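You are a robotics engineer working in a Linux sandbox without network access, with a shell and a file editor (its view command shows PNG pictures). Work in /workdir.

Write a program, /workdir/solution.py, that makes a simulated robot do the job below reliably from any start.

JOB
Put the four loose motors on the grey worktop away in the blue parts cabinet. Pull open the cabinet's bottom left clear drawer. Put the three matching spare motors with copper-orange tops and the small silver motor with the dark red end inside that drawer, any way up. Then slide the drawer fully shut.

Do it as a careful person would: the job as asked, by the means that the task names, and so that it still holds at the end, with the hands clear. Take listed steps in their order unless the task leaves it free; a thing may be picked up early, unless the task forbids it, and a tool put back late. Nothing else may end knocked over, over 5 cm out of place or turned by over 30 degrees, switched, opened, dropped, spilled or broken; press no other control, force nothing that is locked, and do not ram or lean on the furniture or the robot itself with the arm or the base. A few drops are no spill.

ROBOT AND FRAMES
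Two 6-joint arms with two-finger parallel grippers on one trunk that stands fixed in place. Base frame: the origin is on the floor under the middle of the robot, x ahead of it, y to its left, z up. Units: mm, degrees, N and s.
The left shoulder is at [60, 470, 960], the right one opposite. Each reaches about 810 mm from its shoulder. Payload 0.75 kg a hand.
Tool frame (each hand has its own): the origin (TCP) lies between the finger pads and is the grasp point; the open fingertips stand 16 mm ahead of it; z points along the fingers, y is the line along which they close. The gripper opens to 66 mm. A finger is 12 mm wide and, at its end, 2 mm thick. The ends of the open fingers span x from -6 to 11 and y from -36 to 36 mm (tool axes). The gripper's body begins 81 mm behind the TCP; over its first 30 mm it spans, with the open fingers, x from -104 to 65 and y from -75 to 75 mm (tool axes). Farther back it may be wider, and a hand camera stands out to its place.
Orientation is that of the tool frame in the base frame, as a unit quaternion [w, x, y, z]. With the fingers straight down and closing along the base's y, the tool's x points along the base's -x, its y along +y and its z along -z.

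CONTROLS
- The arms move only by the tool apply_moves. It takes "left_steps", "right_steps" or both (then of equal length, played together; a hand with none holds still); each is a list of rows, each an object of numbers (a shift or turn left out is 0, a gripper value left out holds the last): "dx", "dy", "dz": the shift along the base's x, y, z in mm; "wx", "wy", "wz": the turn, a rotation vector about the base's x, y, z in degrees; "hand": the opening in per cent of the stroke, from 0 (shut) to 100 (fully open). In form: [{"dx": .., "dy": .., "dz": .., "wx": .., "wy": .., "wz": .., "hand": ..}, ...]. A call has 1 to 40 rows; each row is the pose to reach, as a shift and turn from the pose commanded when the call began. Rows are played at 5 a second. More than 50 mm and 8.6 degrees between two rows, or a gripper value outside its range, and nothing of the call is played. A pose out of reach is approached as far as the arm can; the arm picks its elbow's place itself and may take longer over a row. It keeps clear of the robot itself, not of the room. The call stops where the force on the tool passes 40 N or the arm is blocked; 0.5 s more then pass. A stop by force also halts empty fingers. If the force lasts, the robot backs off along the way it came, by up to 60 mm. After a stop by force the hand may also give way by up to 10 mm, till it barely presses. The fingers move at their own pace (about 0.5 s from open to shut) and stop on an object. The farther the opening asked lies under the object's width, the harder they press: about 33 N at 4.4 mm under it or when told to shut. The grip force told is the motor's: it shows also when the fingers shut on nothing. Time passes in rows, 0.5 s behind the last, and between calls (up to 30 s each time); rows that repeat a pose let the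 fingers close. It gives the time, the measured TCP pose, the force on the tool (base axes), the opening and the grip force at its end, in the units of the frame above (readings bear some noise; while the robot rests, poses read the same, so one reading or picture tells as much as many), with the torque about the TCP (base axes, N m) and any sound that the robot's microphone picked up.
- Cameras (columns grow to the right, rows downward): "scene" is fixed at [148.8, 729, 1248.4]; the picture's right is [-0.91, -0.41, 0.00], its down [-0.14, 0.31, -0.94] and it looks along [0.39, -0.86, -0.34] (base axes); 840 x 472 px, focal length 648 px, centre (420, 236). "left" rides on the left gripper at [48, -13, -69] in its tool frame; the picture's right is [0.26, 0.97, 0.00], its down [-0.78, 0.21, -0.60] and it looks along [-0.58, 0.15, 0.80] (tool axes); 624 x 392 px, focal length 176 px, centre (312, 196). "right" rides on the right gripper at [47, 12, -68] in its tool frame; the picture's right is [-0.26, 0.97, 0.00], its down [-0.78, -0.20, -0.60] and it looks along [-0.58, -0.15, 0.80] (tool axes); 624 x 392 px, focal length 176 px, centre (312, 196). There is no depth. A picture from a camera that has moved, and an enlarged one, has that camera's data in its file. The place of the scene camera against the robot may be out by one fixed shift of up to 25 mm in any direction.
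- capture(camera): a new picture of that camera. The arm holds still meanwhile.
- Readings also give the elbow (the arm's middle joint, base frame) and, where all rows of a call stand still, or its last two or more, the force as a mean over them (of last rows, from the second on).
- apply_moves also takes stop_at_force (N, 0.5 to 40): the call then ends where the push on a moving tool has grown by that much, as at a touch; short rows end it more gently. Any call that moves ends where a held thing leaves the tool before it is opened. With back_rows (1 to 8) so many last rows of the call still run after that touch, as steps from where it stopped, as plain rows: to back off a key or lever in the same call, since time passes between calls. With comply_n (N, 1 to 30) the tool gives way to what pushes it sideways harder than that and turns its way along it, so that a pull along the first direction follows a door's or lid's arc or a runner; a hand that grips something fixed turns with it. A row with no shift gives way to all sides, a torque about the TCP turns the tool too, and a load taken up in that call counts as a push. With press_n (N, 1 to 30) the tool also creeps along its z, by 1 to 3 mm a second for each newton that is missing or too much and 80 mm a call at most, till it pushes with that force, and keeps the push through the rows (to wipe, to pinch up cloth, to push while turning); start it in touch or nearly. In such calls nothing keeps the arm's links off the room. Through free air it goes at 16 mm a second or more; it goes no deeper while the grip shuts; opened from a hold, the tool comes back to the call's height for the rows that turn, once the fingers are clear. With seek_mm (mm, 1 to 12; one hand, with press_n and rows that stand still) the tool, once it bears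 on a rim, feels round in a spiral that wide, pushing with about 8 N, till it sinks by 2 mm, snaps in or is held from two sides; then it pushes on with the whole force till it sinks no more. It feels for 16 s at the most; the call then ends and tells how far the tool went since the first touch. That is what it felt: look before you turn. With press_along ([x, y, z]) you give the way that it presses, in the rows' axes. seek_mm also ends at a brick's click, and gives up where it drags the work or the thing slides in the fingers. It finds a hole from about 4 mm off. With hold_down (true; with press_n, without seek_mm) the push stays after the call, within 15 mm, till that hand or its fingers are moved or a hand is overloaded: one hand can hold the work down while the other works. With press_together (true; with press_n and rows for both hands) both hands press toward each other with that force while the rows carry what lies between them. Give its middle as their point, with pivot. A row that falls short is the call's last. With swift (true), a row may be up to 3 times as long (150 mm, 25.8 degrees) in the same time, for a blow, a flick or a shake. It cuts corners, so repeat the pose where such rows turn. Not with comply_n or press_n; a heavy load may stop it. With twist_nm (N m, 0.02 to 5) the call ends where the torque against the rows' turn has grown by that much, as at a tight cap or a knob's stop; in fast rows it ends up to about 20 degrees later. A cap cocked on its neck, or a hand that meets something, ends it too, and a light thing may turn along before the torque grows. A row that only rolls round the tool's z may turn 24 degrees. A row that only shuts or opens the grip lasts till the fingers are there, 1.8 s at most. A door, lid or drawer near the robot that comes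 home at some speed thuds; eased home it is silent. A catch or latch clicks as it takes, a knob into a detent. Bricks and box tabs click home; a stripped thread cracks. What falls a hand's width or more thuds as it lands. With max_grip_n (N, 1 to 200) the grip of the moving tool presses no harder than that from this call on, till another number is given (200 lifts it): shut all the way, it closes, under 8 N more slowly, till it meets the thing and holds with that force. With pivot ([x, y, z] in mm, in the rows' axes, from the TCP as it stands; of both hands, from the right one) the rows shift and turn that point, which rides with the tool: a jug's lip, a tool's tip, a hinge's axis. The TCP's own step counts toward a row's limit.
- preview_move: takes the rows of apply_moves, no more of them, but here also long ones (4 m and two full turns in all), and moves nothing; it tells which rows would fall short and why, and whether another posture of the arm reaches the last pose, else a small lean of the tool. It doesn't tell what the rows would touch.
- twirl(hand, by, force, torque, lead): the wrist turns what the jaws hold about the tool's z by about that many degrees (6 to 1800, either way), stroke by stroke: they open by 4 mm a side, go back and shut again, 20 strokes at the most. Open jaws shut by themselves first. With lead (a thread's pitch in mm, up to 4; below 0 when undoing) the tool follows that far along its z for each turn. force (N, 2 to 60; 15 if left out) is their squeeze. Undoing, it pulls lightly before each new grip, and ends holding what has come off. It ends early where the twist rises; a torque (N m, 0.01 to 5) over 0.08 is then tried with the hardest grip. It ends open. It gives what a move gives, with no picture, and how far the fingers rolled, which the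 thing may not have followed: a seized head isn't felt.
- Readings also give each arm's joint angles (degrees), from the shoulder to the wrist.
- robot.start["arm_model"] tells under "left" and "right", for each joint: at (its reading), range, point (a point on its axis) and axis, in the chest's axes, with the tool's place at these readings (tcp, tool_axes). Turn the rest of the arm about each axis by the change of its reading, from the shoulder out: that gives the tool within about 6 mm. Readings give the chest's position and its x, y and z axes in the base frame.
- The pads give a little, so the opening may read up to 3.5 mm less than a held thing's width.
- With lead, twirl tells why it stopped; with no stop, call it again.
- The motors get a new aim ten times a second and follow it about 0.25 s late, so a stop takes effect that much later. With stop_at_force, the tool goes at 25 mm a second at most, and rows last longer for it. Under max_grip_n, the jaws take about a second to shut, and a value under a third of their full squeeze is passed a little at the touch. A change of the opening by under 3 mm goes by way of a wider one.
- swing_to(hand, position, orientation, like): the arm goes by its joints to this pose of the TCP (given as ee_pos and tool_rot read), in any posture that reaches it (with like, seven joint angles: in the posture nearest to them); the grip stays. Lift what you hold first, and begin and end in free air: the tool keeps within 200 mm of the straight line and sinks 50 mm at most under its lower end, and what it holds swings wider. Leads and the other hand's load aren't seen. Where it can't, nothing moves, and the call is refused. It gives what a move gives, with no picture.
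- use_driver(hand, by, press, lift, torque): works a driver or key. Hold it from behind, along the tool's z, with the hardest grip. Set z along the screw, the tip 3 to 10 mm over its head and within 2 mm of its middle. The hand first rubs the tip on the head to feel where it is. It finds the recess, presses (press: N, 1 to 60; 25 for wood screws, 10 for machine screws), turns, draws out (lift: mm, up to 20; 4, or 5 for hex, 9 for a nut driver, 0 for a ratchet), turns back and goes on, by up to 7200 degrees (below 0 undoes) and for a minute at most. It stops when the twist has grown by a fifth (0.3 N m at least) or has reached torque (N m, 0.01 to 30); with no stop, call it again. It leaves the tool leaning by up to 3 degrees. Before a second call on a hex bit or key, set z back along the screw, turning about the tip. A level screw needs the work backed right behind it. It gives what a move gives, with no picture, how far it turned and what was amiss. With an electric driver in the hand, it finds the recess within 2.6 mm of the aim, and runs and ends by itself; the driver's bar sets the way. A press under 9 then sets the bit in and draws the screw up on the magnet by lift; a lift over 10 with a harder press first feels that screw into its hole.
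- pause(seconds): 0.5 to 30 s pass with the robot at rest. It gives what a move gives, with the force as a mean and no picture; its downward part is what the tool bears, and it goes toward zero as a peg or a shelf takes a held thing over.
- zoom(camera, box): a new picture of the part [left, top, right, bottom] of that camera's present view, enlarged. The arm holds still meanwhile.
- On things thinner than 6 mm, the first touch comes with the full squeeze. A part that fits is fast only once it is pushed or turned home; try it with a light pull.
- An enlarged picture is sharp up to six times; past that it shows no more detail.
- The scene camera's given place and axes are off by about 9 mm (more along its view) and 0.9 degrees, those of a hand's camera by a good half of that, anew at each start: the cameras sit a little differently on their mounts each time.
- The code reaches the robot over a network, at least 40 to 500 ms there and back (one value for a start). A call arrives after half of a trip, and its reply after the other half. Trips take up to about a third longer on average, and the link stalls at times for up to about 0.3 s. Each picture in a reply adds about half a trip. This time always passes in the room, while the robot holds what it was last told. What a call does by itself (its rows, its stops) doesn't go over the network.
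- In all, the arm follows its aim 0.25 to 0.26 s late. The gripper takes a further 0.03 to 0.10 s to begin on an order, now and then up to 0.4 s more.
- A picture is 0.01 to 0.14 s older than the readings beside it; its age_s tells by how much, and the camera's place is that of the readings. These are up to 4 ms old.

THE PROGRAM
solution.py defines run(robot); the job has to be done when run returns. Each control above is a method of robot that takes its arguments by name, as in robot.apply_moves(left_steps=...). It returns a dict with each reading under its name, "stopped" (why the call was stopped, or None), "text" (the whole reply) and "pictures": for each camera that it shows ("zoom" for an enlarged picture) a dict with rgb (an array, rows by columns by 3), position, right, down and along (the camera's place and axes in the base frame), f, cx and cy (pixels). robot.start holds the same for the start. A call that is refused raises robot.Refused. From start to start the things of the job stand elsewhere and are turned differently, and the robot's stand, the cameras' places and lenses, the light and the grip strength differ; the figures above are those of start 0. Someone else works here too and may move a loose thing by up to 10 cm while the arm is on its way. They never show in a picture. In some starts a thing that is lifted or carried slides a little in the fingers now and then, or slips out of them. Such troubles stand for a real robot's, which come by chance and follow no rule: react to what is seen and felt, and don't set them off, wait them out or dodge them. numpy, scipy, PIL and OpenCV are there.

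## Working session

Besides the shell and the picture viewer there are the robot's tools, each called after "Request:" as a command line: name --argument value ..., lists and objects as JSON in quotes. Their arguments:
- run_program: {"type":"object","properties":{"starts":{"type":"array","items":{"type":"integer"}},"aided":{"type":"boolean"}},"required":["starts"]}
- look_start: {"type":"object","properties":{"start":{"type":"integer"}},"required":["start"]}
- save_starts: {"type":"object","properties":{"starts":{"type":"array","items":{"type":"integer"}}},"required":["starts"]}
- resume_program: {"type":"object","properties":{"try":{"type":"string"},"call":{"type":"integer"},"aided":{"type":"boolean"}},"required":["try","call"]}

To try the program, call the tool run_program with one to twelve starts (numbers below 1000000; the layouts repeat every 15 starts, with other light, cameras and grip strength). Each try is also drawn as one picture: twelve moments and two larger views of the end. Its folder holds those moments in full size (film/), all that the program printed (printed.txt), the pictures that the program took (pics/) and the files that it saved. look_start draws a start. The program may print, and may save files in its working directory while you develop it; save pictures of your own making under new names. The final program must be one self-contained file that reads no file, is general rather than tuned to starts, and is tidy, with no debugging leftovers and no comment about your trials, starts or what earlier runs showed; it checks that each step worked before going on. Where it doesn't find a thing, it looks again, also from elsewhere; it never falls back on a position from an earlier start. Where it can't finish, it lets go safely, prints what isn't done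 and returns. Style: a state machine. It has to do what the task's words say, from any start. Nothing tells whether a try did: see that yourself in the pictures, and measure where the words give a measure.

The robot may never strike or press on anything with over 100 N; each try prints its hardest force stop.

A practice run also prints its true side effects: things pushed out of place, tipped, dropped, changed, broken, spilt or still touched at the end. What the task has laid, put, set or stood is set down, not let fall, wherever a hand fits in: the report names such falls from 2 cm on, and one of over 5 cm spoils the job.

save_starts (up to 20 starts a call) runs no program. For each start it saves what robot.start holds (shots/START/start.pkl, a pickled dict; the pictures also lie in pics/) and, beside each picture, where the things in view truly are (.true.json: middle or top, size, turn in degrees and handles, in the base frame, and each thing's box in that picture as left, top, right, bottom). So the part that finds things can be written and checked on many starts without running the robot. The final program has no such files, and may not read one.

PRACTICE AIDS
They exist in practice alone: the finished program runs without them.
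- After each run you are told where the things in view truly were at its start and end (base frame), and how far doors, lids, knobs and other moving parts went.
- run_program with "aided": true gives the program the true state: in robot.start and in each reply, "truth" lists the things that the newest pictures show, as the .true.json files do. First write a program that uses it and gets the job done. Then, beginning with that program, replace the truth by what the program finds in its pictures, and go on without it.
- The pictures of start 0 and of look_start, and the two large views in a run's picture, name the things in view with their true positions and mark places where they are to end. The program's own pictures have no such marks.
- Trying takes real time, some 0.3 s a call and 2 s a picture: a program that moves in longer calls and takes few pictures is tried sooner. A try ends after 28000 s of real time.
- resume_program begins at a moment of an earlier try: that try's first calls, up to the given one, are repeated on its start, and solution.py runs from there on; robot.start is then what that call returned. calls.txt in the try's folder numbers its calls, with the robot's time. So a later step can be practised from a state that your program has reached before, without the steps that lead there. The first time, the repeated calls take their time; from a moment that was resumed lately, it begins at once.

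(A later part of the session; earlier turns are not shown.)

```bash
cd /workdir && sed -n 420,860p solution.py
```

```text
    return sum(motor.kind is kind for motor in motors)


def distinct(motors):
    """The motors, leaving out each that overlaps a better seen one."""
    kept = []
    for motor in sorted(motors, key=lambda motor: -motor.score):
        if not any(motor.overlaps(other) for other in kept):
            kept.append(motor)
    return kept


def merged(fresh, known):
    """The fresh motors, and those of the known ones that stand elsewhere."""
    return (*fresh, *(old for old in known if not any(old.overlaps(new) for new in fresh)))


def likeliest(motors):
    """No more motors of a kind than there are."""
    ranked = sorted(motors, key=lambda motor: -motor.score)
    return tuple(motor for kind in KINDS for motor in [m for m in ranked if m.kind is kind][:kind.count])


# ---------------------------------------------------------------- pictures

class Shot:
    """A picture of the hand camera with the joint readings that go with it."""

    def __init__(self, picture, q, width, chain):
        self.rgb = np.asarray(picture["rgb"], np.float32)
        self.f, self.centre = picture["f"], np.array([picture["cx"], picture["cy"]])
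        self.q, self.torque = q, chain.gravity(q)
        axes = turn(rotvec(np.c_[picture["right"], picture["down"], picture["along"]]))
        self.seat = np.linalg.inv(chain.forward(q)) @ pose(picture["position"], axes)
        self.camera = None
        self.open = np.pad(np.ones_like(self.rgb[1:-1, 1:-1, 0]), 1)
        for finger in fingers(width + 2, 20):
            ahead = finger[apply(np.linalg.inv(self.seat), finger)[:, 2] > 8]
            cv2.fillConvexPoly(self.open, cv2.convexHull(np.int32(self.pixels(ahead, self.seat))), 0)

    def pixels(self, points, camera=None):
        camera = self.camera if camera is None else camera
        local = (points - camera[:3, 3]) @ camera[:3, :3]
        return self.centre + self.f * local[..., :2] / np.maximum(local[..., 2:], 1.0)

    def shows(self, points, camera=None):
        """Which of the points lie in the picture and not behind a finger."""
        return sample(self.open, self.pixels(points, camera), 0) > 0.99

    def shows_round(self, points, radius, camera=None):
        """Which of the points are shown together with the worktop round them."""
        return self.shows(points[:, None] + radius * grid((-0.7, 0.7), (-0.7, 0.7), [0]), camera).all(1)

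    def scale(self, points):
        """Pixels for each mm at the points."""
        return self.f / np.linalg.norm(points - self.camera[:3, 3], axis=-1)

    def on_level(self, pixels, height):
        """The points at this height that the pixels show."""
        flat = (np.asarray(pixels, float) - self.centre) / self.f
        rays = np.concatenate([flat, np.ones(flat.shape[:-1] + (1,))], -1) @ self.camera[:3, :3].T
        return self.camera[:3, 3] + rays * (height - self.camera[2, 3]) / np.minimum(rays[..., 2:], -1e-3)


def sample(image, pixels, outside=np.nan):
    """The image's values at pixels (an array of any shape by two)."""
    flat = (pixels.reshape(-1, 2) - 0.5).astype(np.float32)
    count = len(flat)
    flat = np.resize(flat, (-(-count // 1024), 1024, 2))
    values = cv2.remap(image, flat, None, cv2.INTER_LINEAR, borderValue=(outside,) * 4)
    return values.reshape((-1,) + image.shape[2:])[:count].reshape(pixels.shape[:-1] + image.shape[2:])


# ---------------------------------------------------------------- seeing the cabinet

LABELS = np.array([[0, -PITCH_Y * column, LABEL_Z + PITCH_Z * row]
                   for row in range(3) for column in range(4)])


def frame_points():
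    """Points on the blue bars of the cabinet's front, and to either side of each."""
    bars = [([FRAME_DEPTH, y, z + PITCH_Z * row], [0, 14, 0])
            for y in (49, -48.5, -145.5, -242.5, -340) for row in range(3) for z in (28, 52, 76)]
    bars += [([FRAME_DEPTH, y - PITCH_Y * column, z], [0, 0, 14])
             for z in (4, 101, 198.3, 296) for column in range(4) for y in (-24, 0, 24)]
    middle, across = np.array(bars).transpose(1, 0, 2)
    return np.array([middle, middle + across, middle - across])


def match_frame(shot, guesses):
    """The camera pose near one of the guesses that best lays the blue bars on the picture."""
    smooth = cv2.GaussianBlur(shot.rgb, (0, 0), 0.7)
    blue = np.log((smooth[..., 2] + 12) / (smooth[..., 0] + 12))
    points = frame_points()
    middle = points[0].mean(0)
    per_mm = shot.f / np.linalg.norm(guesses[:, :3, 3].mean(0) - middle)
    random = np.random.default_rng(0)
    cameras = guesses
    for blur, keep, angle, shift in ((4.5, 60, 2.5, 8), (3, 20, 1.5, 4), (2, 8, 0.8, 2),
                                     (1.5, 4, 0.4, 1), (1.5, 1, 0, 0)):
        image = cv2.GaussianBlur(blue, (0, 0), blur * per_mm)
        scores = []
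        for part in np.array_split(cameras, 1 + len(cameras) // 1500):
            local = (points.reshape(1, -1, 3) - part[:, None, :3, 3]) @ part[:, :3, :3]
            pixels = shot.centre + shot.f * local[..., :2] / np.maximum(local[..., 2:], 1.0)
            on, left, right = sample(image, pixels).reshape(len(part), 3, -1).transpose(1, 0, 2)
            ridge = np.clip(on - np.maximum(left, right), -0.03, None)
            scores.append(np.nansum(ridge / (1 + ridge), 1))
        scores = np.concatenate(scores)
        best = cameras[np.argsort(-scores)[:keep]]
        cameras = best[random.integers(len(best), size=2500)]
        swing = turn(random.normal(0, angle, (len(cameras), 3)))
        cameras[:, :3, :3] = swing @ cameras[:, :3, :3]
        cameras[:, :3, 3] = (np.einsum("nij,nj->ni", swing, cameras[:, :3, 3] - middle) + middle
                             + random.normal(0, shift, (len(cameras), 3)) * [1.5, 0.7, 0.7])
        cameras[:len(best)] = best
    return best[0], scores.max()


def lightness(shot):
    return np.log(shot.rgb[..., :2].mean(2) + 10)


def warmth(shot):
    return np.log((shot.rgb[..., 0] + 10) / (shot.rgb[..., 2] + 10))


def find_label(shot, light, camera, middle, reach):
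    """The middle of a drawer's label near where it is expected, or None."""
    middle, step = np.array(middle, float), 0.125
    for axis, span in ((2, reach), (1, reach), (2, 1.5), (1, 1.5)):
        half, breadth = LABEL_HALF[axis - 1], LABEL_HALF[2 - axis] - 2.5
        across = np.arange(-half - span - 1.5, half + span + 1.51, step)
        points = np.zeros((len(across), 21, 3)) + middle
        points[..., axis] += across[:, None]
        points[..., 3 - axis] += np.linspace(-breadth, breadth, 21)
        pixels = shot.pixels(points, camera)
        profile = sample(light, pixels).mean(1)
        if np.isnan(profile).any() or np.linalg.norm(pixels[-1, 10] - pixels[0, 10]) < 0.8 * np.ptp(across):
            return None
        rise = profile[12:] - profile[:-12]
        apart = int(round(2 * half / step))
        edges = np.minimum(rise[:-apart], -rise[apart:])
        peak = int(np.argmax(edges))
        if edges[peak] < 0.07 or not 5 <= peak < len(edges) - 5:
            return None
        places = []
        for sign, index in ((1, peak), (-1, peak + apart)):
            near = np.arange(max(index - 10, 0), min(index + 11, len(rise)))
            weight = np.clip(sign * rise[near] - 0.5 * (sign * rise[near]).max(), 0, None)
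            places.append(weight @ across[near + 6] / weight.sum())
        middle[axis] += np.mean(places)
        if span < reach and abs(places[1] - places[0] - 2 * half) > 0.9 + 0.02 * half:
            return None
    return middle


def find_labels(shot, camera, labels, reach):
    """Pairs of points: the middle of each label that the shot shows, and where it seems to be."""
    light = lightness(shot)
    found = [(label, find_label(shot, light, camera, label, reach)) for label in labels]
    return np.array([pair for pair in found if pair[1] is not None]).reshape(-1, 2, 3)


# ---------------------------------------------------------------- seeing the loose things

WORKTOP = grid(np.arange(WORKTOP_X[0] + 8, WORKTOP_X[1], 20), np.arange(WORKTOP_Y[0] + 8, WORKTOP_Y[1], 20), [14])


def ramp(values, low, high):
    return np.clip((values - low) / (high - low), 0, 1)


def circle(count, first=0.0):
    angles = np.radians(first + np.arange(count) * 360 / count)
    return np.c_[np.cos(angles), np.sin(angles), 0 * angles]


def hues(shot):
    """For each pixel, red over green and green over blue (logarithms), with the worktop taken as grey."""
    smooth = cv2.GaussianBlur(shot.rgb, (0, 0), 0.9)
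    shown = WORKTOP[shot.shows(WORKTOP)]
    if len(shown) > 6:
        grey = np.median(sample(smooth, shot.pixels(shown)), 0) + 1
        smooth = smooth * (grey.mean() / grey)
    red, green, blue = np.log(smooth + 8).transpose(2, 0, 1)
    return red - green, green - blue


def edge_field(shot):
    """For each pixel, how surely an edge passes and which way, as a vector of twice its angle."""
    down, across = np.gradient(cv2.GaussianBlur(lightness(shot), (0, 0), 0.9))
    power = across ** 2 + down ** 2
    field = np.dstack([down ** 2 - across ** 2, -2 * across * down])
    return field * (cv2.erode(shot.open, None) / (power + 8 * np.median(power[shot.open > 0]) + 1e-4))[..., None]


def spread(field, pixels):
    """The edge field with its sharp edges spread over so many pixels, and its soft ones faded."""
    near, wide = (cv2.GaussianBlur(field, (0, 0), width) for width in (pixels, 2 * pixels + 2.5))
    return (near - 0.85 * wide) * np.hypot(pixels, 1.3)


def edge_support(shot, field, starts, ends):
    """How well each short line runs along an edge of the picture, times its length across the view."""
    a, b = shot.pixels(starts), shot.pixels(ends)
    x, y = np.moveaxis(b - a, -1, 0)
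    along = sample(field, (a + b) / 2, 0)
    lengths = norm(np.cross(ends - starts, unit(starts[..., :1, :] - shot.camera[:3, 3])))
    return lengths * (along[..., 0] * (x * x - y * y) + along[..., 1] * 2 * x * y) / (x * x + y * y + 1e-6)


def rim_support(shot, field, places, radius, height):
    """How many mm of the two rims of an upright cylinder lie on edges, for each place of its foot."""
    rings = (radius * circle(20, first) for first in (0, 18))
    starts, ends = (places[:, None] + np.r_[ring, ring + height * UP] for ring in rings)
    return edge_support(shot, field, starts, ends).sum(1)


def erase(image, shot, points):
    """Clear what the picture shows within the outline of the points."""
    hull = [cv2.convexHull(np.int32(shot.pixels(points)))]
    cv2.fillPoly(image, hull, 0)
    cv2.polylines(image, hull, True, 0, 5)


def find_pot(shots):
    """The middle of the pen pot's foot, by its dark floor and its two rims; None if it is not seen."""
    places = grid(np.arange(*WORKTOP_X, 4), np.arange(*WORKTOP_Y, 4), [0])
    places, scores = places[on_worktop(places, 25)], 0
    for shot in shots:
        edges = rim_support(shot, spread(edge_field(shot), 0.7), places, POT_RADIUS, POT_HEIGHT)
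        light = lightness(shot)
        grey = np.median(sample(light, shot.pixels(WORKTOP[shot.shows(WORKTOP)])))
        floors = shot.pixels(places[:, None] + 0.7 * POT_RADIUS * circle(12))
        scores = np.maximum(scores, edges * sample(ramp(grey - light, 0.3, 0.7) * shot.open, floors, 0).mean(1))
    return places[np.argmax(scores)] if scores.max() > 105 else None


def find_pencil(shots):
    """The two ends of the pencil, from the line of its bright red paint; None if it is not seen."""
    points = []
    for shot in shots:
        red, yellow = hues(shot)
        pixels = np.argwhere((red > 0.8) & (yellow < 0.3) & (shot.open > 0))[::3, ::-1] + 0.5
        points.append(shot.on_level(pixels, PENCIL_RADIUS + 1))
    points = np.concatenate(points)
    points = points[on_worktop(points)]
    if len(points) < 20:
        return None
    pairs = points[np.random.default_rng(0).integers(len(points), size=(60, 2))]
    near = [norm(np.cross(points - a, unit(b - a + 1e-6))) < PENCIL_RADIUS + 2 for a, b in pairs]
    points = points[max(near, key=np.sum)]
    middle = points.mean(0)
    way = np.linalg.svd(points - middle, full_matrices=False)[2][0]
    span = np.percentile((points - middle) @ way, (0.5, 99.5))
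    return middle + np.outer(span + [-PENCIL_BARE, PENCIL_BARE], way) if np.ptp(span) > 35 else None


class Template:
    """The patches of a motor's skin and the pieces of its edges; z is its axis, and y faces the viewer."""

    def __init__(self, kind):
        plain, border, end = kind.stations
        corners = np.array([[0, plain], [kind.radius, plain], [kind.radius, border], [kind.end_radius, end], [0, end]])
        ring, patches, pieces, normals, weights = circle(20), [], [], [], []
        for face, (a, b, step) in enumerate(zip(corners, corners[1:], (6, 5, 1.8, 3))):
            length = norm(b - a)
            normals.append(((b - a)[1] * ring - (b - a)[0] * UP) / length)
            count = int(np.ceil(length / step))
            for radius, along in a + (np.arange(count)[:, None] + 0.5) / count * (b - a):
                area = length / count * radius * 2 * np.pi / len(ring)
                patches.append(np.c_[radius * ring + along * UP, normals[-1], [[area, face > 1]] * len(ring)])
            if face:
                starts, ends = (a[0] * circle(len(ring), first) + a[1] * UP for first in (-9, 9))
                pieces.append(np.c_[starts, ends, normals[-2], normals[-1]])
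                weights += [1] * len(ring)
        lines = [(kind.radius * way, plain, border) for way in circle(16)[:9]]
        for offset, first, last in lines + [([side, 0, 0], *kind.shaft) for side in (-1, 1)]:
            line = offset + np.linspace(first, last, 6)[:, None] * UP
            pieces.append(np.c_[line[:-1], line[1:], np.tile([0, 1, 0], (5, 2))])
            weights += [0.4 if offset[1] > 1 else 1] * 5
        self.weights = np.array(weights)
        patches = np.concatenate(patches)
        self.points, self.normals, self.areas, self.coloured = patches[:, :3], patches[:, 3:6], *patches.T[6:]
        self.starts, self.ends, *self.sides = np.split(np.concatenate(pieces), 4, 1)

    def score(self, shot, tint, field, centres, axes):
        """How well each pose lays the coloured part on the tint and the edges on the picture's edges."""
        views = unit(shot.camera[:3, 3] - centres)
        sides = unit(np.cross(views, axes) + 1e-6)
        frames = np.stack([sides, np.cross(axes, sides), axes], 1)
        views = np.einsum("nij,nj->ni", frames, views)
        facing = np.maximum(views @ self.normals.T, 0)
        pixels = shot.pixels(centres[:, None] + self.points @ frames)
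        tinted = sample(tint, pixels, 0)
        missed = (sample(shot.open, pixels, 0) - tinted) * ramp(facing, 0.2, 0.6)
        colour = facing * np.where(self.coloured, 1.2 * tinted - 0.8 * missed, -np.abs(tinted)) @ self.areas
        support = edge_support(shot, field, *(centres[:, None] + ends @ frames for ends in (self.starts, self.ends)))
        visible = np.maximum(views @ self.sides[0].T, views @ self.sides[1].T) > -0.01
        return colour + 1.8 * (support * visible) @ self.weights


TEMPLATES = {kind: Template(kind) for kind in KINDS}


def poses_at(shot, kind, pixel, floor):
    """Centres and axes of a resting motor, lying or standing, whose coloured part shows at pixel."""
    standing = (UP, -kind.stations[0]) if kind is SPARE else (-UP, kind.stations[2])
    axes, heights = map(np.array, zip(*[(axis, kind.radius) for axis in circle(20)], standing, standing))
    offsets = np.mean(kind.stations[1:]) * axes + 6 * UP * (axes[:, 2:] == 0)
    centres = np.array([shot.on_level(pixel, floor + height) for height in heights + offsets[:, 2]]) - offsets
    return centres, axes


def fit_motor(shot, kind, tint, field, centres, axes):
    """The motor that fits the picture best, searched from these poses in ever smaller steps."""
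    random, scale = np.random.default_rng(0), shot.scale(centres[0])
    for blur, shift, swing, keep in ((1.6, 4, 6, 22), (1.2, 2, 6, 10), (0.8, 1.2, 5, 5), (0.6, 0.8, 3, 2),
                                     (0.4, 0.5, 2, 1), (0.4, 0.25, 1, 1)):
        count = min(440 // len(centres), 120)
        steps = random.normal(size=(len(centres), count, 3)) * (np.arange(count) > 0)[:, None]
        centres = (centres[:, None] + steps * [shift, shift, 0]).reshape(-1, 3)
        axes = (turn(steps.reshape(-1, 3) * [0, 0, swing]) @ np.repeat(axes, count, 0)[..., None])[..., 0]
        scores = TEMPLATES[kind].score(shot, cv2.GaussianBlur(tint, (0, 0), blur * scale / 2),
                                       spread(field, blur * scale), centres, axes)
        best = scores.reshape(-1, count).argmax(1) + np.arange(0, len(scores), count)
        best = best[np.argsort(-scores[best])[:keep]]
        centres, axes = centres[best], axes[best]
    return Motor(kind, centres[0], axes[0], float(scores.max()))


def motor_tints(shot, pencil):
    """For each kind of motor, how surely each pixel has its colour; below 0 where it cannot be."""
    red, yellow = hues(shot)
    copper = ramp(red + yellow, 0.5, 0.8) * ramp(yellow - 0.25 * red, 0, 0.12)
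    paint = cv2.dilate(np.float32((red > 0.88) & (yellow < 0.3)), np.ones((9, 9)))
    dark_red = ramp(red - np.maximum(yellow, 0), 0.08, 0.22) * ramp(yellow, 0.3, 0.18) * (1 - paint)
    if pencil is not None:
        line = np.linspace(*pencil, 20)
        for piece in np.stack([line[:-1], line[1:]], 1)[shot.shows(line[:-1]) | shot.shows(line[1:])]:
            erase(dark_red, shot, (piece[:, None] + grid((-4, 4), (-4, 4), (-4, 3))).reshape(-1, 3))
    return {SPARE: copper * shot.open, SMALL: (dark_red - 0.6 * copper) * shot.open}


def find_motors(shot, world, inside=False, expected=None):
    """The motors on the worktop, or those inside the drawer; an expected one is also tried where it was."""
    def possible(points):
        if inside:
            return world.in_drawer(points) & (points[..., 0] < DRAWER_INSIDE[1] - world.drawer)
        clear = True if world.pot is None else norm((points - world.pot)[..., :2]) > POT_RADIUS
        return on_worktop(points) & ~world.in_drawer(points) & clear

    floor = DRAWER_FLOOR if inside else 0.0
    xs, ys = np.arange(WORKTOP_X[0] - 15, 40, 1.5), np.arange(WORKTOP_Y[0] - 15, WORKTOP_Y[1] + 15, 1.5)
    places = grid(xs, ys, [floor + 22]).reshape(len(xs), -1, 3)
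    pixels, field, tints, fits = shot.pixels(places), edge_field(shot), motor_tints(shot, world.pencil), []
    for kind, tint in tints.items():
        if expected is not None and expected.kind is kind:
            fits.append(fit_motor(shot, kind, tint, field, expected.centre[None], expected.axis[None]))
        untried = world.in_drawer(places) == inside
        for _ in range(kind.count + 3):
            density = cv2.GaussianBlur(sample(tint, pixels, 0), (0, 0), kind.spot / 1.5) * untried
            peak = np.unravel_index(np.argmax(density), density.shape)
            if density[peak] < kind.least_density:
                break
            untried &= norm(places - places[peak]) > 16
            fits.append(fit_motor(shot, kind, tint, field, *poses_at(shot, kind, pixels[peak], floor)))
            if fits[-1].sure:
                erase(tint, shot, fits[-1].body())

    # Standing on its red end, the small motor shows no colour and is sought by its rims.
    feet = grid(xs[::2], ys[::2], [floor])
    feet = feet[possible(feet) & shot.shows(feet)]
    for motor in fits:
        feet = feet[norm((feet - motor.centre)[:, :2]) > 20 * motor.sure]
    if len(feet):
        blurred = spread(field, shot.scale(feet.mean(0)))
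        foot = feet[np.argmax(rim_support(shot, blurred, feet, SMALL.radius, np.ptp(SMALL.stations)))]
        fits.append(fit_motor(shot, SMALL, tints[SMALL], field, (foot + SMALL.stations[2] * UP)[None], -UP[None]))
    return [motor for motor in distinct(fits)
            if motor.sure and possible(motor.centre) and shot.shows(motor.body()).mean() > 0.7]


# ---------------------------------------------------------------- moving a hand

class Hand:
    """One arm: plays paths of joint angles and makes up for the joints' friction."""

    # How far each joint's command has to lead it, going down and going up: degrees, and more for each N m.
    LEAD = np.array([[-0.13, 0.15], [-0.6, 0.35], [-0.2, 0.03], [0, 0], [-0.25, 0.2], [0, 0]])
    LEAD_BY_LOAD = np.array([[0, 0], [-0.25, -0.08], [-0.15, 0], [0, 0], [0, 0], [0, 0]])
    ROW_KEYS, LONGEST_ROW = ("dx", "dy", "dz", "wx", "wy", "wz"), (46.0, 8.0)

    def __init__(self, robot, side):
        self.robot, self.side = robot, side
        self.chain = Chain(robot.start, side)
        self.calibration = Calibration(self.chain)
        self.lead = self.LEAD.copy()
        self.opening = 100.0
        self.read(robot.start)
        self.command = self.q.copy()

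    def read(self, reply):
        side = self.side
        w, x, y, z = reply[side + "_tool_rot"]
        told = pose(reply[side + "_ee_pos"], Rotation.from_quat([x, y, z, w]).as_matrix())
        rounded = np.array(reply[side + "_joint angles"])[Chain.JOINTS]
        fine = self.chain.solve(told)
        self.q = rounded if fine is None or np.abs(fine - rounded).max() > 0.5 else fine
        self.width = reply[side + "_width"]
        self.stopped = reply["stopped"]

    @property
    def tool(self):
        return self.calibration.tool(self.q)

    @property
    def stretched(self):
        """Whether the elbow is so straight that the joints' friction alone may read as a blow."""
        return self.q[2] < 55

    def leads(self, q):
        """How far each joint's command has to lead it at q, going down and going up."""
        return (self.lead + self.LEAD_BY_LOAD * self.chain.gravity(q)[:, None]).T

    def row(self, start, end):
        """The shift and turn of the tool between two sets of joint angles."""
        origin, goal = self.chain.forward(start), self.chain.forward(end)
        return np.r_[goal[:3, 3] - origin[:3, 3], rotvec(goal[:3, :3] @ origin[:3, :3].T)]

    def send(self, commands):
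        """Play commanded joint angles, a row each where a row can go that far; False if the call was stopped."""
        steps = []
        for start, end in zip([self.command, *commands], commands):
            parts = 1 + int((norm(self.row(start, end).reshape(2, 3)) / self.LONGEST_ROW).max())
            steps += list(np.linspace(start, end, parts + 1)[1:])
        for first in range(0, len(steps), 40):
            part = steps[first:first + 40]
            rows = [dict(zip(self.ROW_KEYS, self.row(self.command, q).tolist()), hand=self.opening) for q in part]
            self.read(self.robot.apply_moves(**{self.side + "_steps": rows}))
```

```bash
cd /workdir && sed -n 860,1290p solution.py
```

```text
            self.read(self.robot.apply_moves(**{self.side + "_steps": rows}))
            if self.stopped:
                self.anchor()
                return False
            self.command = part[-1].copy()
        return True

    def anchor(self):
        """Command outright the pose that keeps the hand where it is, so that later rows start from a known pose."""
        self.command = self.q + self.leads(self.q).mean(0)
        goal = self.chain.forward(self.command)
        x, y, z, w = Rotation.from_matrix(goal[:3, :3]).as_quat()
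        with suppress(self.robot.Refused):
            self.read(self.robot.swing_to(hand=self.side, position=goal[:3, 3].tolist(), orientation=[w, x, y, z],
                                          like=np.insert(self.command, 2, 0).tolist()))

    def paced(self, path, pace):
        """Joint angles along path, about pace mm apart, and closer at its ends and where the stretched arm draws in."""
        path = np.array([self.q, *path])
        lengths = [max(*norm(self.row(q, q + change).reshape(2, 3)) / [pace, min(6.5, pace / 3)],
                       np.abs(change).max() / 12, 1e-6,
                       -change[1] / np.interp(q[2], (42, 60), (0.4, 4)) * (change[2] > 0))
                   for q, change in zip(path, np.diff(path, axis=0))]
        along = np.r_[0, np.cumsum(lengths)]
        count = int(np.ceil(along[-1])) + 1
        speeds = np.minimum(np.minimum(np.arange(count), np.arange(count)[::-1]) + 1, 2)
        marks = np.cumsum(speeds) / speeds.sum() * along[-1]
        return np.array([np.interp(marks, along, joint) for joint in path.T]).T

    def follow(self, path, pace=25.0, touching=False):
        """Go through the joint angles of path at about pace mm a row; False if the hand was stopped."""
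        wanted = self.paced(path, pace)
        lead, mark = self.command - self.q, self.q.copy()
        way, commands = np.zeros(6), []
        for q in wanted:
            going = np.abs(q - mark) > 0.06
            way[going], mark[going] = np.sign(q - mark)[going], q[going]
            down, up = self.leads(q)
            needed = np.where(way == 0, lead, np.where(way > 0, up, down))
            lead = lead + np.clip(needed - lead, -1.0, 1.0)
            commands.append(q + lead)
        done = self.send(commands + [wanted[-1] + needed])
        if done and not touching:
            self.learn(way, wanted[-1])
        return done

    def learn(self, way, wanted):
        """Adjust the leads by what the last move fell short or overshot."""
        for joint in np.flatnonzero(way):
            side = int(way[joint] > 0)
            self.lead[joint, side] += 0.15 * (wanted[joint] - self.q[joint]) * (joint not in (3, 5))
        self.lead = np.clip(self.lead, self.LEAD - 0.8, self.LEAD + 0.8)

    def line(self, goal, start=None):
        """Joint angles along the straight line to goal, or None where it is out of reach."""
        start = self.tool if start is None else start
        shift, swing = goal[:3, 3] - start[:3, 3], rotvec(goal[:3, :3] @ start[:3, :3].T)
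        count = int(max(np.linalg.norm(shift) / 15, np.linalg.norm(swing) / 5)) + 1
        path = []
        for part in np.arange(1, count + 1) / count:
            q = self.calibration.joints(pose(start[:3, 3] + part * shift, turn(part * swing) @ start[:3, :3]))
            if q is None:
                return None
            path.append(q)
        return path

    def go(self, goal, pace=25.0, within=None, touching=False):
        """Move straight to goal, and correct until the tool is within so many mm of it along each axis."""
        for _ in range(4):
            path = self.line(goal)
            if path is None:
                raise Trouble("a pose is out of the arm's reach")
            if not self.follow(path, pace, touching):
                return False
            if within is None or (np.abs(self.tool[:3, 3] - goal[:3, 3]) <= within).all():
                break
        return True

    def push(self, shift):
        """Shift the command a little; False if the tool does not follow."""
        before = self.tool[:3, 3]
        goal = moved(self.chain.forward(self.command), self.calibration.cabinet()[:3, :3] @ shift)
        return self.send([self.chain.solve(goal)] * 2) and (self.tool[:3, 3] - before) @ shift > 0.3 * shift @ shift

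    def grip(self, width):
        """Ask for an opening (mm) and wait for the fingers."""
        self.opening = float(np.clip(100 * width / STROKE, 0, 100))
        self.send([self.command] * 3)
        return self.width

    def look(self, box=None):
        """A picture of the hand's camera, or of a part of its view."""
        if box is None:
            picture = self.robot.capture(camera=self.side)["pictures"][self.side]
        else:
            picture = self.robot.zoom(camera=self.side, box=[int(v) for v in box])["pictures"]["zoom"]
        shot = Shot(picture, self.q, self.width, self.chain)
        shot.camera = self.calibration.camera(shot)
        return shot


# ---------------------------------------------------------------- looking

def enlarge(hand, whole, points, scale, most, radius=0):
    """Enlarged shots that cover the points which the whole view shows too small, and so many mm round them."""
    height, width = whole.open.shape
    points = points[whole.shows(points) & (whole.scale(points) < scale)]
    shots = []
    while len(points) and len(shots) < most:
        size = np.array([width, height]) * np.clip(whole.scale(points).min() / scale, 1 / 6, 0.7)
        pixels = whole.pixels(points)
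        corners = np.clip(grid(range(0, width, 8), range(0, height, 8)), 0, [width, height] - size)
        margin = size / 2 - np.abs(pixels - corners[:, None] - size / 2)
        worth = np.clip((margin.min(2) - radius * whole.scale(points)) / (0.08 * size[1]), 0, 1)
        best = np.argmax(worth.sum(1))
        shots.append(hand.look(np.r_[corners[best], corners[best] + size]))
        points = points[worth[best] < 0.3]
    return shots


def close_up(hand, point, radius):
    """A shot that is enlarged to show so many mm round a point."""
    whole = hand.look()
    size = np.array(whole.open.shape[::-1], float)
    half = size / 2 * np.clip(2 * radius * whole.scale(point) / size[1], 1 / 6, 1)
    middle = np.clip(whole.pixels(point), half, size - half)
    return hand.look(np.r_[middle - half, middle + half])


def sight_cabinet(hand, whole, labels=LABELS):
    """Improve the calibration with the labels in view; tells how many were found."""
    calibration, camera = hand.calibration, whole.camera
    if not calibration.sightings:
        random, count = np.random.default_rng(0), 25000
        guesses = np.tile(camera, (count, 1, 1))
        guesses[:, :3, :3] = turn(random.normal(0, 3, (count, 3))) @ camera[:3, :3]
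        guesses[:, :3, 3] += random.uniform(-1, 1, (count, 3)) * [110, 200, 15]
        camera = match_frame(whole, guesses)[0]
    elif calibration.doubt(hand.q) > 2.5:
        camera = match_frame(whole, np.array([calibration.camera(whole, values)
                                              for values in calibration.samples(300)]))[0]
    whole.camera = camera
    ends = np.concatenate([labels + [0, side * (LABEL_HALF[0] + 6), 0] for side in (-1, 0, 1)])
    shots = enlarge(hand, whole, ends, 1.4, 2) + [whole]
    count = 0
    for reach in (6, 4):
        tool = camera @ np.linalg.inv(whole.seat)
        found = np.concatenate([find_labels(shot, tool @ shot.seat, labels, reach) for shot in shots])
        seen, first = np.unique(found[:, 0], axis=0, return_index=True)
        rays = apply(np.linalg.inv(camera), found[first, 1])
        if len(seen) <= count or len(seen) < (1 if calibration.sightings else 6):
            break
        if not calibration.add(whole, seen, rays):
            break
        count, camera = len(seen), calibration.camera(whole)
    whole.camera = calibration.camera(whole)
    return count


def measure_drawer(hand):
    """How far the drawer is out, by its label as seen from above and in front; None if it is not seen."""
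    whole = hand.look()
    sight_cabinet(hand, whole, LABELS[1:])
    places = LABELS[0] - grid(np.arange(0, TRAVEL + 6, 5), [0], [0])
    ends = np.r_[places + [0, LABEL_HALF[0] + 5, 0], places - [0, LABEL_HALF[0] + 5, 0]]
    found = []
    for shot in enlarge(hand, whole, ends, 1.6, 1) + [whole]:
        eye, light = shot.camera[:3, 3], lightness(shot)
        for image, place in product((light, warmth(shot) + light / 4), places):
            middle = find_label(shot, image, shot.camera, place, 5)
            if middle is not None:
                middle = eye + (middle - eye) * (LABEL_Z - eye[2]) / (middle[2] - eye[2])
                if abs(middle[1]) < 2 and abs(middle[0] - place[0]) < 4:
                    found.append(-middle[0])
        if found:
            return float(np.median(found))
    return None


# ---------------------------------------------------------------- planning

PAD = np.array([2.0, 0.0, 10.5])  # the point of the tool that is laid on a motor's centre
STAND_OFF = 70.0
STOW_TILT = 19.0
FINGERS_FREE, ABOVE_DRAWER = 58.0, 128.0  # the heights at which the fingers clear the drawer's sides, and its rim
TRAVEL_ROOM, TRAVEL_HEIGHT = 18.0, 48.0
EDGE_ROOM = 80.0  # how far from the worktop's edges a motor is to be carried


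def jaws_for(tool, motor):
    """The opening with which the fingers go round a motor."""
    return int(min(2 * np.abs((motor.points() - tool[:3, 3]) @ tool[:3, 1]).max() + 13, STROKE))


def backed(tools, distance):
    return pose(tools[..., :3, 3] - distance * tools[..., :3, 2], tools[..., :3, :3])


def strain(hand, tools, near=None):
    """How awkward each tool pose is for the arm, and how far from near; infinite out of reach."""
    chain = hand.chain
    q = chain.inverse(hand.calibration.cabinet() @ tools)
    to_limit = (np.minimum(q - chain.limits[:, 0], chain.limits[:, 1] - q) + [0, 5, 0, 0, 0, 0]).min(-1)
    costs = ((np.clip(48 - q[..., 2], 0, None) / 7) ** 2 + (np.clip(25 - q[..., 4], 0, None) / 5) ** 2
             + np.clip(14 - to_limit, 0, None) / 3)
    if near is not None:
        costs += norm(q - near) / 100
    return np.where((to_limit > 8) & (q[..., 2] > 27), costs, np.inf)


def crowding(room):
    """What it costs to come that close to something."""
    return np.inf if room < 1.5 else (max(10 - room, 0) / 2.5) ** 2


def cheapest(costs, further_cost):
    """The index and cost of the best candidate; further_cost is asked only where it may matter."""
    best, least = None, np.inf
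    for index in np.argsort(costs):
        if costs[index] >= least:
            break
        total = costs[index] + further_cost(index)
        if total < least:
            best, least = index, total
    return best, least


def grasps(motor):
    """Tool poses that hold the motor, and how unsafe or ill suited to the drawer each is."""
    if motor.lying:
        end, skew, tilt, lean, roll, lift = grid(range(0, 360, 90), range(-28, 29, 7), range(-9, 55, 7),
                                                 range(-28, 29, 7), (0, 180), (0, 3)).T
        by_ends = end % 180 > 0
        heading = np.degrees(np.arctan2(motor.axis[1], motor.axis[0])) + end + skew
        ahead = np.c_[np.cos(np.radians(heading)), np.sin(np.radians(heading)), 0 * heading]
        axes = turn(lean[:, None] * ahead) @ aim(heading, tilt, roll)
        costs = (skew / 8) ** 2 + (lean / np.where(by_ends, 5, 14)) ** 2 + 5 * by_ends
        costs[by_ends & ((motor.kind is SPARE) | (np.abs(lean) > 10))] = np.inf
    else:
        heading, tilt, roll, lift = grid(range(-180, 180, 8), range(1, 53, 3), (0, 180), (0, 3)).T
        axes, costs = aim(heading, tilt, roll), 0
    askew = np.abs(np.where(roll == 180, tilt, -tilt) - STOW_TILT)
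    costs = costs + lift + np.minimum((askew / 10) ** 2, 2 + askew / 20)
    return pose(motor.centre + lift[:, None] * UP - axes @ PAD, axes), costs


def grasp_room(world, tool, motor):
    """The least room that the hand has on its way to a grasp and up from it."""
    shape = hand_points(jaws_for(tool, motor))
    points = apply(tool, shape)
    if (points[:, 2] - np.where(shape[:, 2] > -30, 1.0, 12.0)).min() < 0:
        return 0.0
    room = world.room(points)
    if room > 1.5:
        shifts = [-distance * tool[:3, 2] for distance in (20, 45, STAND_OFF)] + [25 * UP, 50 * UP]
        room = min(room, world.room(np.concatenate([points[::2] + shift for shift in shifts])))
    return room


def plan_grasp(hand, world, motor, near, failed=(), like=None):
    """The best tool pose to pick a motor up with (None if there is no way), and its cost."""
    tools, costs = grasps(motor)
    if like is not None:
        apart = norm(rotvec(tools[:, :3, :3] @ like[:3, :3].T))
        costs = np.where(apart < 15, costs + apart / 5, np.inf)
    costs = costs + strain(hand, tools, near) + strain(hand, backed(tools, STAND_OFF)) / 2
    for tool in failed:
        costs += 5 * (norm(backed(tools, 100)[:, :3, 3] - backed(tool, 100)[:3, 3]) < 20)
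    others = world.without(motor)
    best, cost = cheapest(costs, lambda index: crowding(grasp_room(others, tools[index], motor)))
    return (None if best is None else tools[best]), cost


def stow_joints(hand):
    """The arm's posture over the drawer, roughly."""
    return hand.calibration.joints(pose([-130, 0, 130], aim(0, STOW_TILT, 180)))


def hindered(hand, world, motor):
    """Whether the open drawer would push the motor or make it much harder to reach."""
    if world.in_drawer_way(motor):
        return True
    with_open, with_shut = (plan_grasp(hand, replace(world, drawer=out, motors=()), motor, None)[1]
                            for out in (TRAVEL, 0))
    return with_open > with_shut + 4


def plan_lift(hand, world, held):
    """Tool poses that lift a motor; one that stands near the worktop's edge is first brought in from it."""
    tool, steps = hand.tool, range(-75, 76, 15)
    shifts = grid(steps, steps, [0])
    x, y, _ = (apply(tool, held.centre) + shifts).T
    to_edge = np.min([x - WORKTOP_X[0], y - WORKTOP_Y[0], WORKTOP_Y[1] - y], 0)
    costs = np.clip(EDGE_ROOM - to_edge, 0, None) / 5 + norm(shifts) / 25 + strain(hand, moved(tool, shifts)) / 10
    points = apply(tool, np.r_[hand_points(round(hand.width))[::2], held.points()])
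    low, high = 12 * UP, TRAVEL_HEIGHT * UP

    def further_cost(index):
        way = [*np.linspace(low, low + shifts[index], 7), *np.linspace(low, high, 3) + shifts[index]]
        return crowding(min(world.room(points + shift) for shift in way)) if shifts[index].any() else 0

    best = cheapest(costs, further_cost)[0]
    if best is None or not shifts[best].any():
        return [moved(tool, high)]
    return [moved(tool, shift) for shift in (low, low + shifts[best], high + shifts[best])]


def resting(tool, held):
    """The tool's pose, raised or lowered till the held motor stands on the worktop."""
    return moved(tool, -held.seen_from(tool).points()[:, 2].min() * UP)


def plan_aside(hand, world, held, grasp):
    """A tool pose that sets the held motor down where the open drawer leaves it in reach, or else back."""
    x, y, swing = grid(np.arange(-275, -174, 20), np.arange(-200, 41, 20), range(-60, 61, 20)).T
    axes = turn(swing[:, None] * UP) @ grasp[:3, :3]
    spots = np.c_[x, y, np.full(len(x), apply(resting(grasp, held), held.centre)[2])]
    tools = pose(spots - axes @ held.centre, axes)
    costs = strain(hand, tools, hand.q) + norm(tools[:, :3, 3] - grasp[:3, 3]) / 80
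    opened = replace(world, drawer=TRAVEL)

    def further_cost(index):
        motor = held.seen_from(tools[index])
        room = min(opened.loose_room(motor.points()), opened.drawer_room(motor.points()) - 20)
        return crowding(room / 5) + crowding(grasp_room(world, tools[index], motor)) if room > 15 else np.inf

    best = cheapest(costs, further_cost)[0]
    return grasp if best is None else tools[best]


def over(tool, height):
    """The pose at this height on the way out of the drawer, which goes straight up and then away from the cabinet."""
    x, y, z = tool[..., :3, 3].T
    x = x + np.minimum(-72 - x, 0) * ramp(height, np.maximum(z, FINGERS_FREE), ABOVE_DRAWER)
    return pose(np.stack([x, y, np.full_like(z, height)], -1), tool[..., :3, :3])


def plan_stow(hand, world, held, stored, count):
    """Two tool poses in the drawer: where the motor comes down, and where it is let go.

    The fingers only just fit between the drawer's sides, so the motors go in one
    row. While more are to come, the held one is carried back, pushing the count
    stored ones ahead of it, till the front place is free again.
    """
    shape = hand_points(round(hand.width))
    body = shape[:, 2] <= FINGER[-1, 0]
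    wall, rear = np.array(DRAWER_INSIDE) - world.drawer
    tilt, x, fall = grid(range(1, 38, 3), np.arange(-100, -20, 2), (3, 6, 9, 12, 15, 18, 25, 33, 42)).T
    axes = aim(0, tilt, 180)
    carried = held.points() @ axes.transpose(0, 2, 1)
    tools = pose(np.c_[x, 0 * x, DRAWER_FLOOR + fall - carried[..., 2].min(1)], axes)
    front, back = x + carried[..., 0].min(1), x + carried[..., 0].max(1)
    lean = 0 if held.lying else norm((axes @ held.axis)[:, :2])
    costs = (strain(hand, tools) + strain(hand, over(tools, ABOVE_DRAWER + 10)) / 2 + (fall / 9) ** 2
             + 30 * (fall > 18) + 40 * lean ** 2 + 1e3 * (front < wall + 2))

    @cache
    def fit(index):
        for height in np.linspace(tools[index, 2, 3], ABOVE_DRAWER, 8):
            points = apply(over(tools[index], height), shape)
            if (points[~body & (points[:, 2] < DRAWER_RIM + 3), 0].min(initial=0) < wall + 3
                    or world.drawer_room(points[body]) < 2 or world.cabinet_room(points) < 6):
                return np.inf
        return 0

    def landing(index):
        if fit(index):
            return np.inf
        outline = carried[index] + tools[index, :3, 3]
        rooms = [min((motor.distance(outline + [shift, 0, 0]) for motor in stored), default=np.inf)
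                 for shift in (0, -3, -6, -10)]
        return 2 * max(4 - rooms[0], 0) + 15 * sum(room == 0 for room in rooms)

    last = None
    if count + 1 < sum(kind.count for kind in KINDS):
        row = 2 * SPARE.radius * count + back - front
        last = cheapest(costs + strain(hand, tools) + np.abs(front - np.minimum(wall + 65, rear - row)) / 2, fit)[0]
    first = last if last is not None and landing(last) == 0 else cheapest(costs, landing)[0]
    if first is None:
        raise Trouble("the hand does not fit into the drawer")
    return tools[first], tools[first if last is None else last]


def way_in(world, tool, goal):
    """Poses to pass on the way to goal over the drawer; from its front, a motor need not cross what lies beside it."""
    x, y, z = tool[:3, 3]
    if x > -world.drawer or abs(y) < DRAWER_HALF:
        return []
    return [pose([np.clip(x, -world.drawer - 90, -world.drawer - 65), 0, z], goal[:3, :3])]


def plan_view(hand, world, like, worth, visited):
    """A new tool pose from which a shot like this one shows the most worth of the worktop's points."""
    x, y, z, heading, tilt, roll = grid(range(-330, -169, 40), range(-240, 41, 40), (170, 220, 270), (-45, -20, 5),
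                                        (-12, 0, 12, 24), (-45, 0, 45)).T
    tools = pose(np.c_[x, y, z], aim(heading, tilt, roll))
    costs = strain(hand, tools, hand.q)
    for tool in visited:
        costs += 8 * (norm(tools[:, :3, 3] - tool[:3, 3]) < 70)
    usable = np.flatnonzero(costs < 12)
    chosen = np.random.default_rng(len(visited)).permutation(usable)[:900]
    tools, costs = tools[chosen], costs[chosen]
    for index, camera in enumerate(tools @ like.seat):
        steep = ramp(unit(camera[:3, 3] - WORKTOP)[:, 2], 0.45, 0.7)
        costs[index] -= 40 * (like.shows_round(WORKTOP, 30, camera) * steep) @ worth / worth.sum()
    shape = hand_points(round(STROKE))
    best = cheapest(costs, lambda index: crowding(world.room(apply(tools[index], shape)) / 3))[0]
    if best is None:
        raise Trouble("there is no place to look from")
    return tools[best]


def plan_travel(hand, world, goal, load=None, via=()):
    """Joint angles that take the hand to goal through free air, or None; a load is kept low."""
    calibration, route = hand.calibration, [hand.q]
    for end in map(calibration.joints, (*via, goal)):
        if end is None:
            return None
        count = 2 + int((np.abs(end - route[-1]) * [1, 1, 0.7, 0.3, 0.4, 0.25]).max())
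        route += list(np.linspace(route[-1], end, count)[1:])
    tools = [calibration.tool(q) for q in route]
    shape = hand_points(round(hand.width))[::2]
    if load is not None:
        shape = np.r_[shape, load.points()]
    enough = min(3, *(world.room(apply(tool, shape)) - 1 for tool in (tools[0], goal)))

    def detour(tool, way):
        """How far the pose has to be moved that way to be well clear."""
        points, distance = apply(tool, shape), 0 if load is None else -60
        while distance < 160:
            shifted = points + distance * way
```

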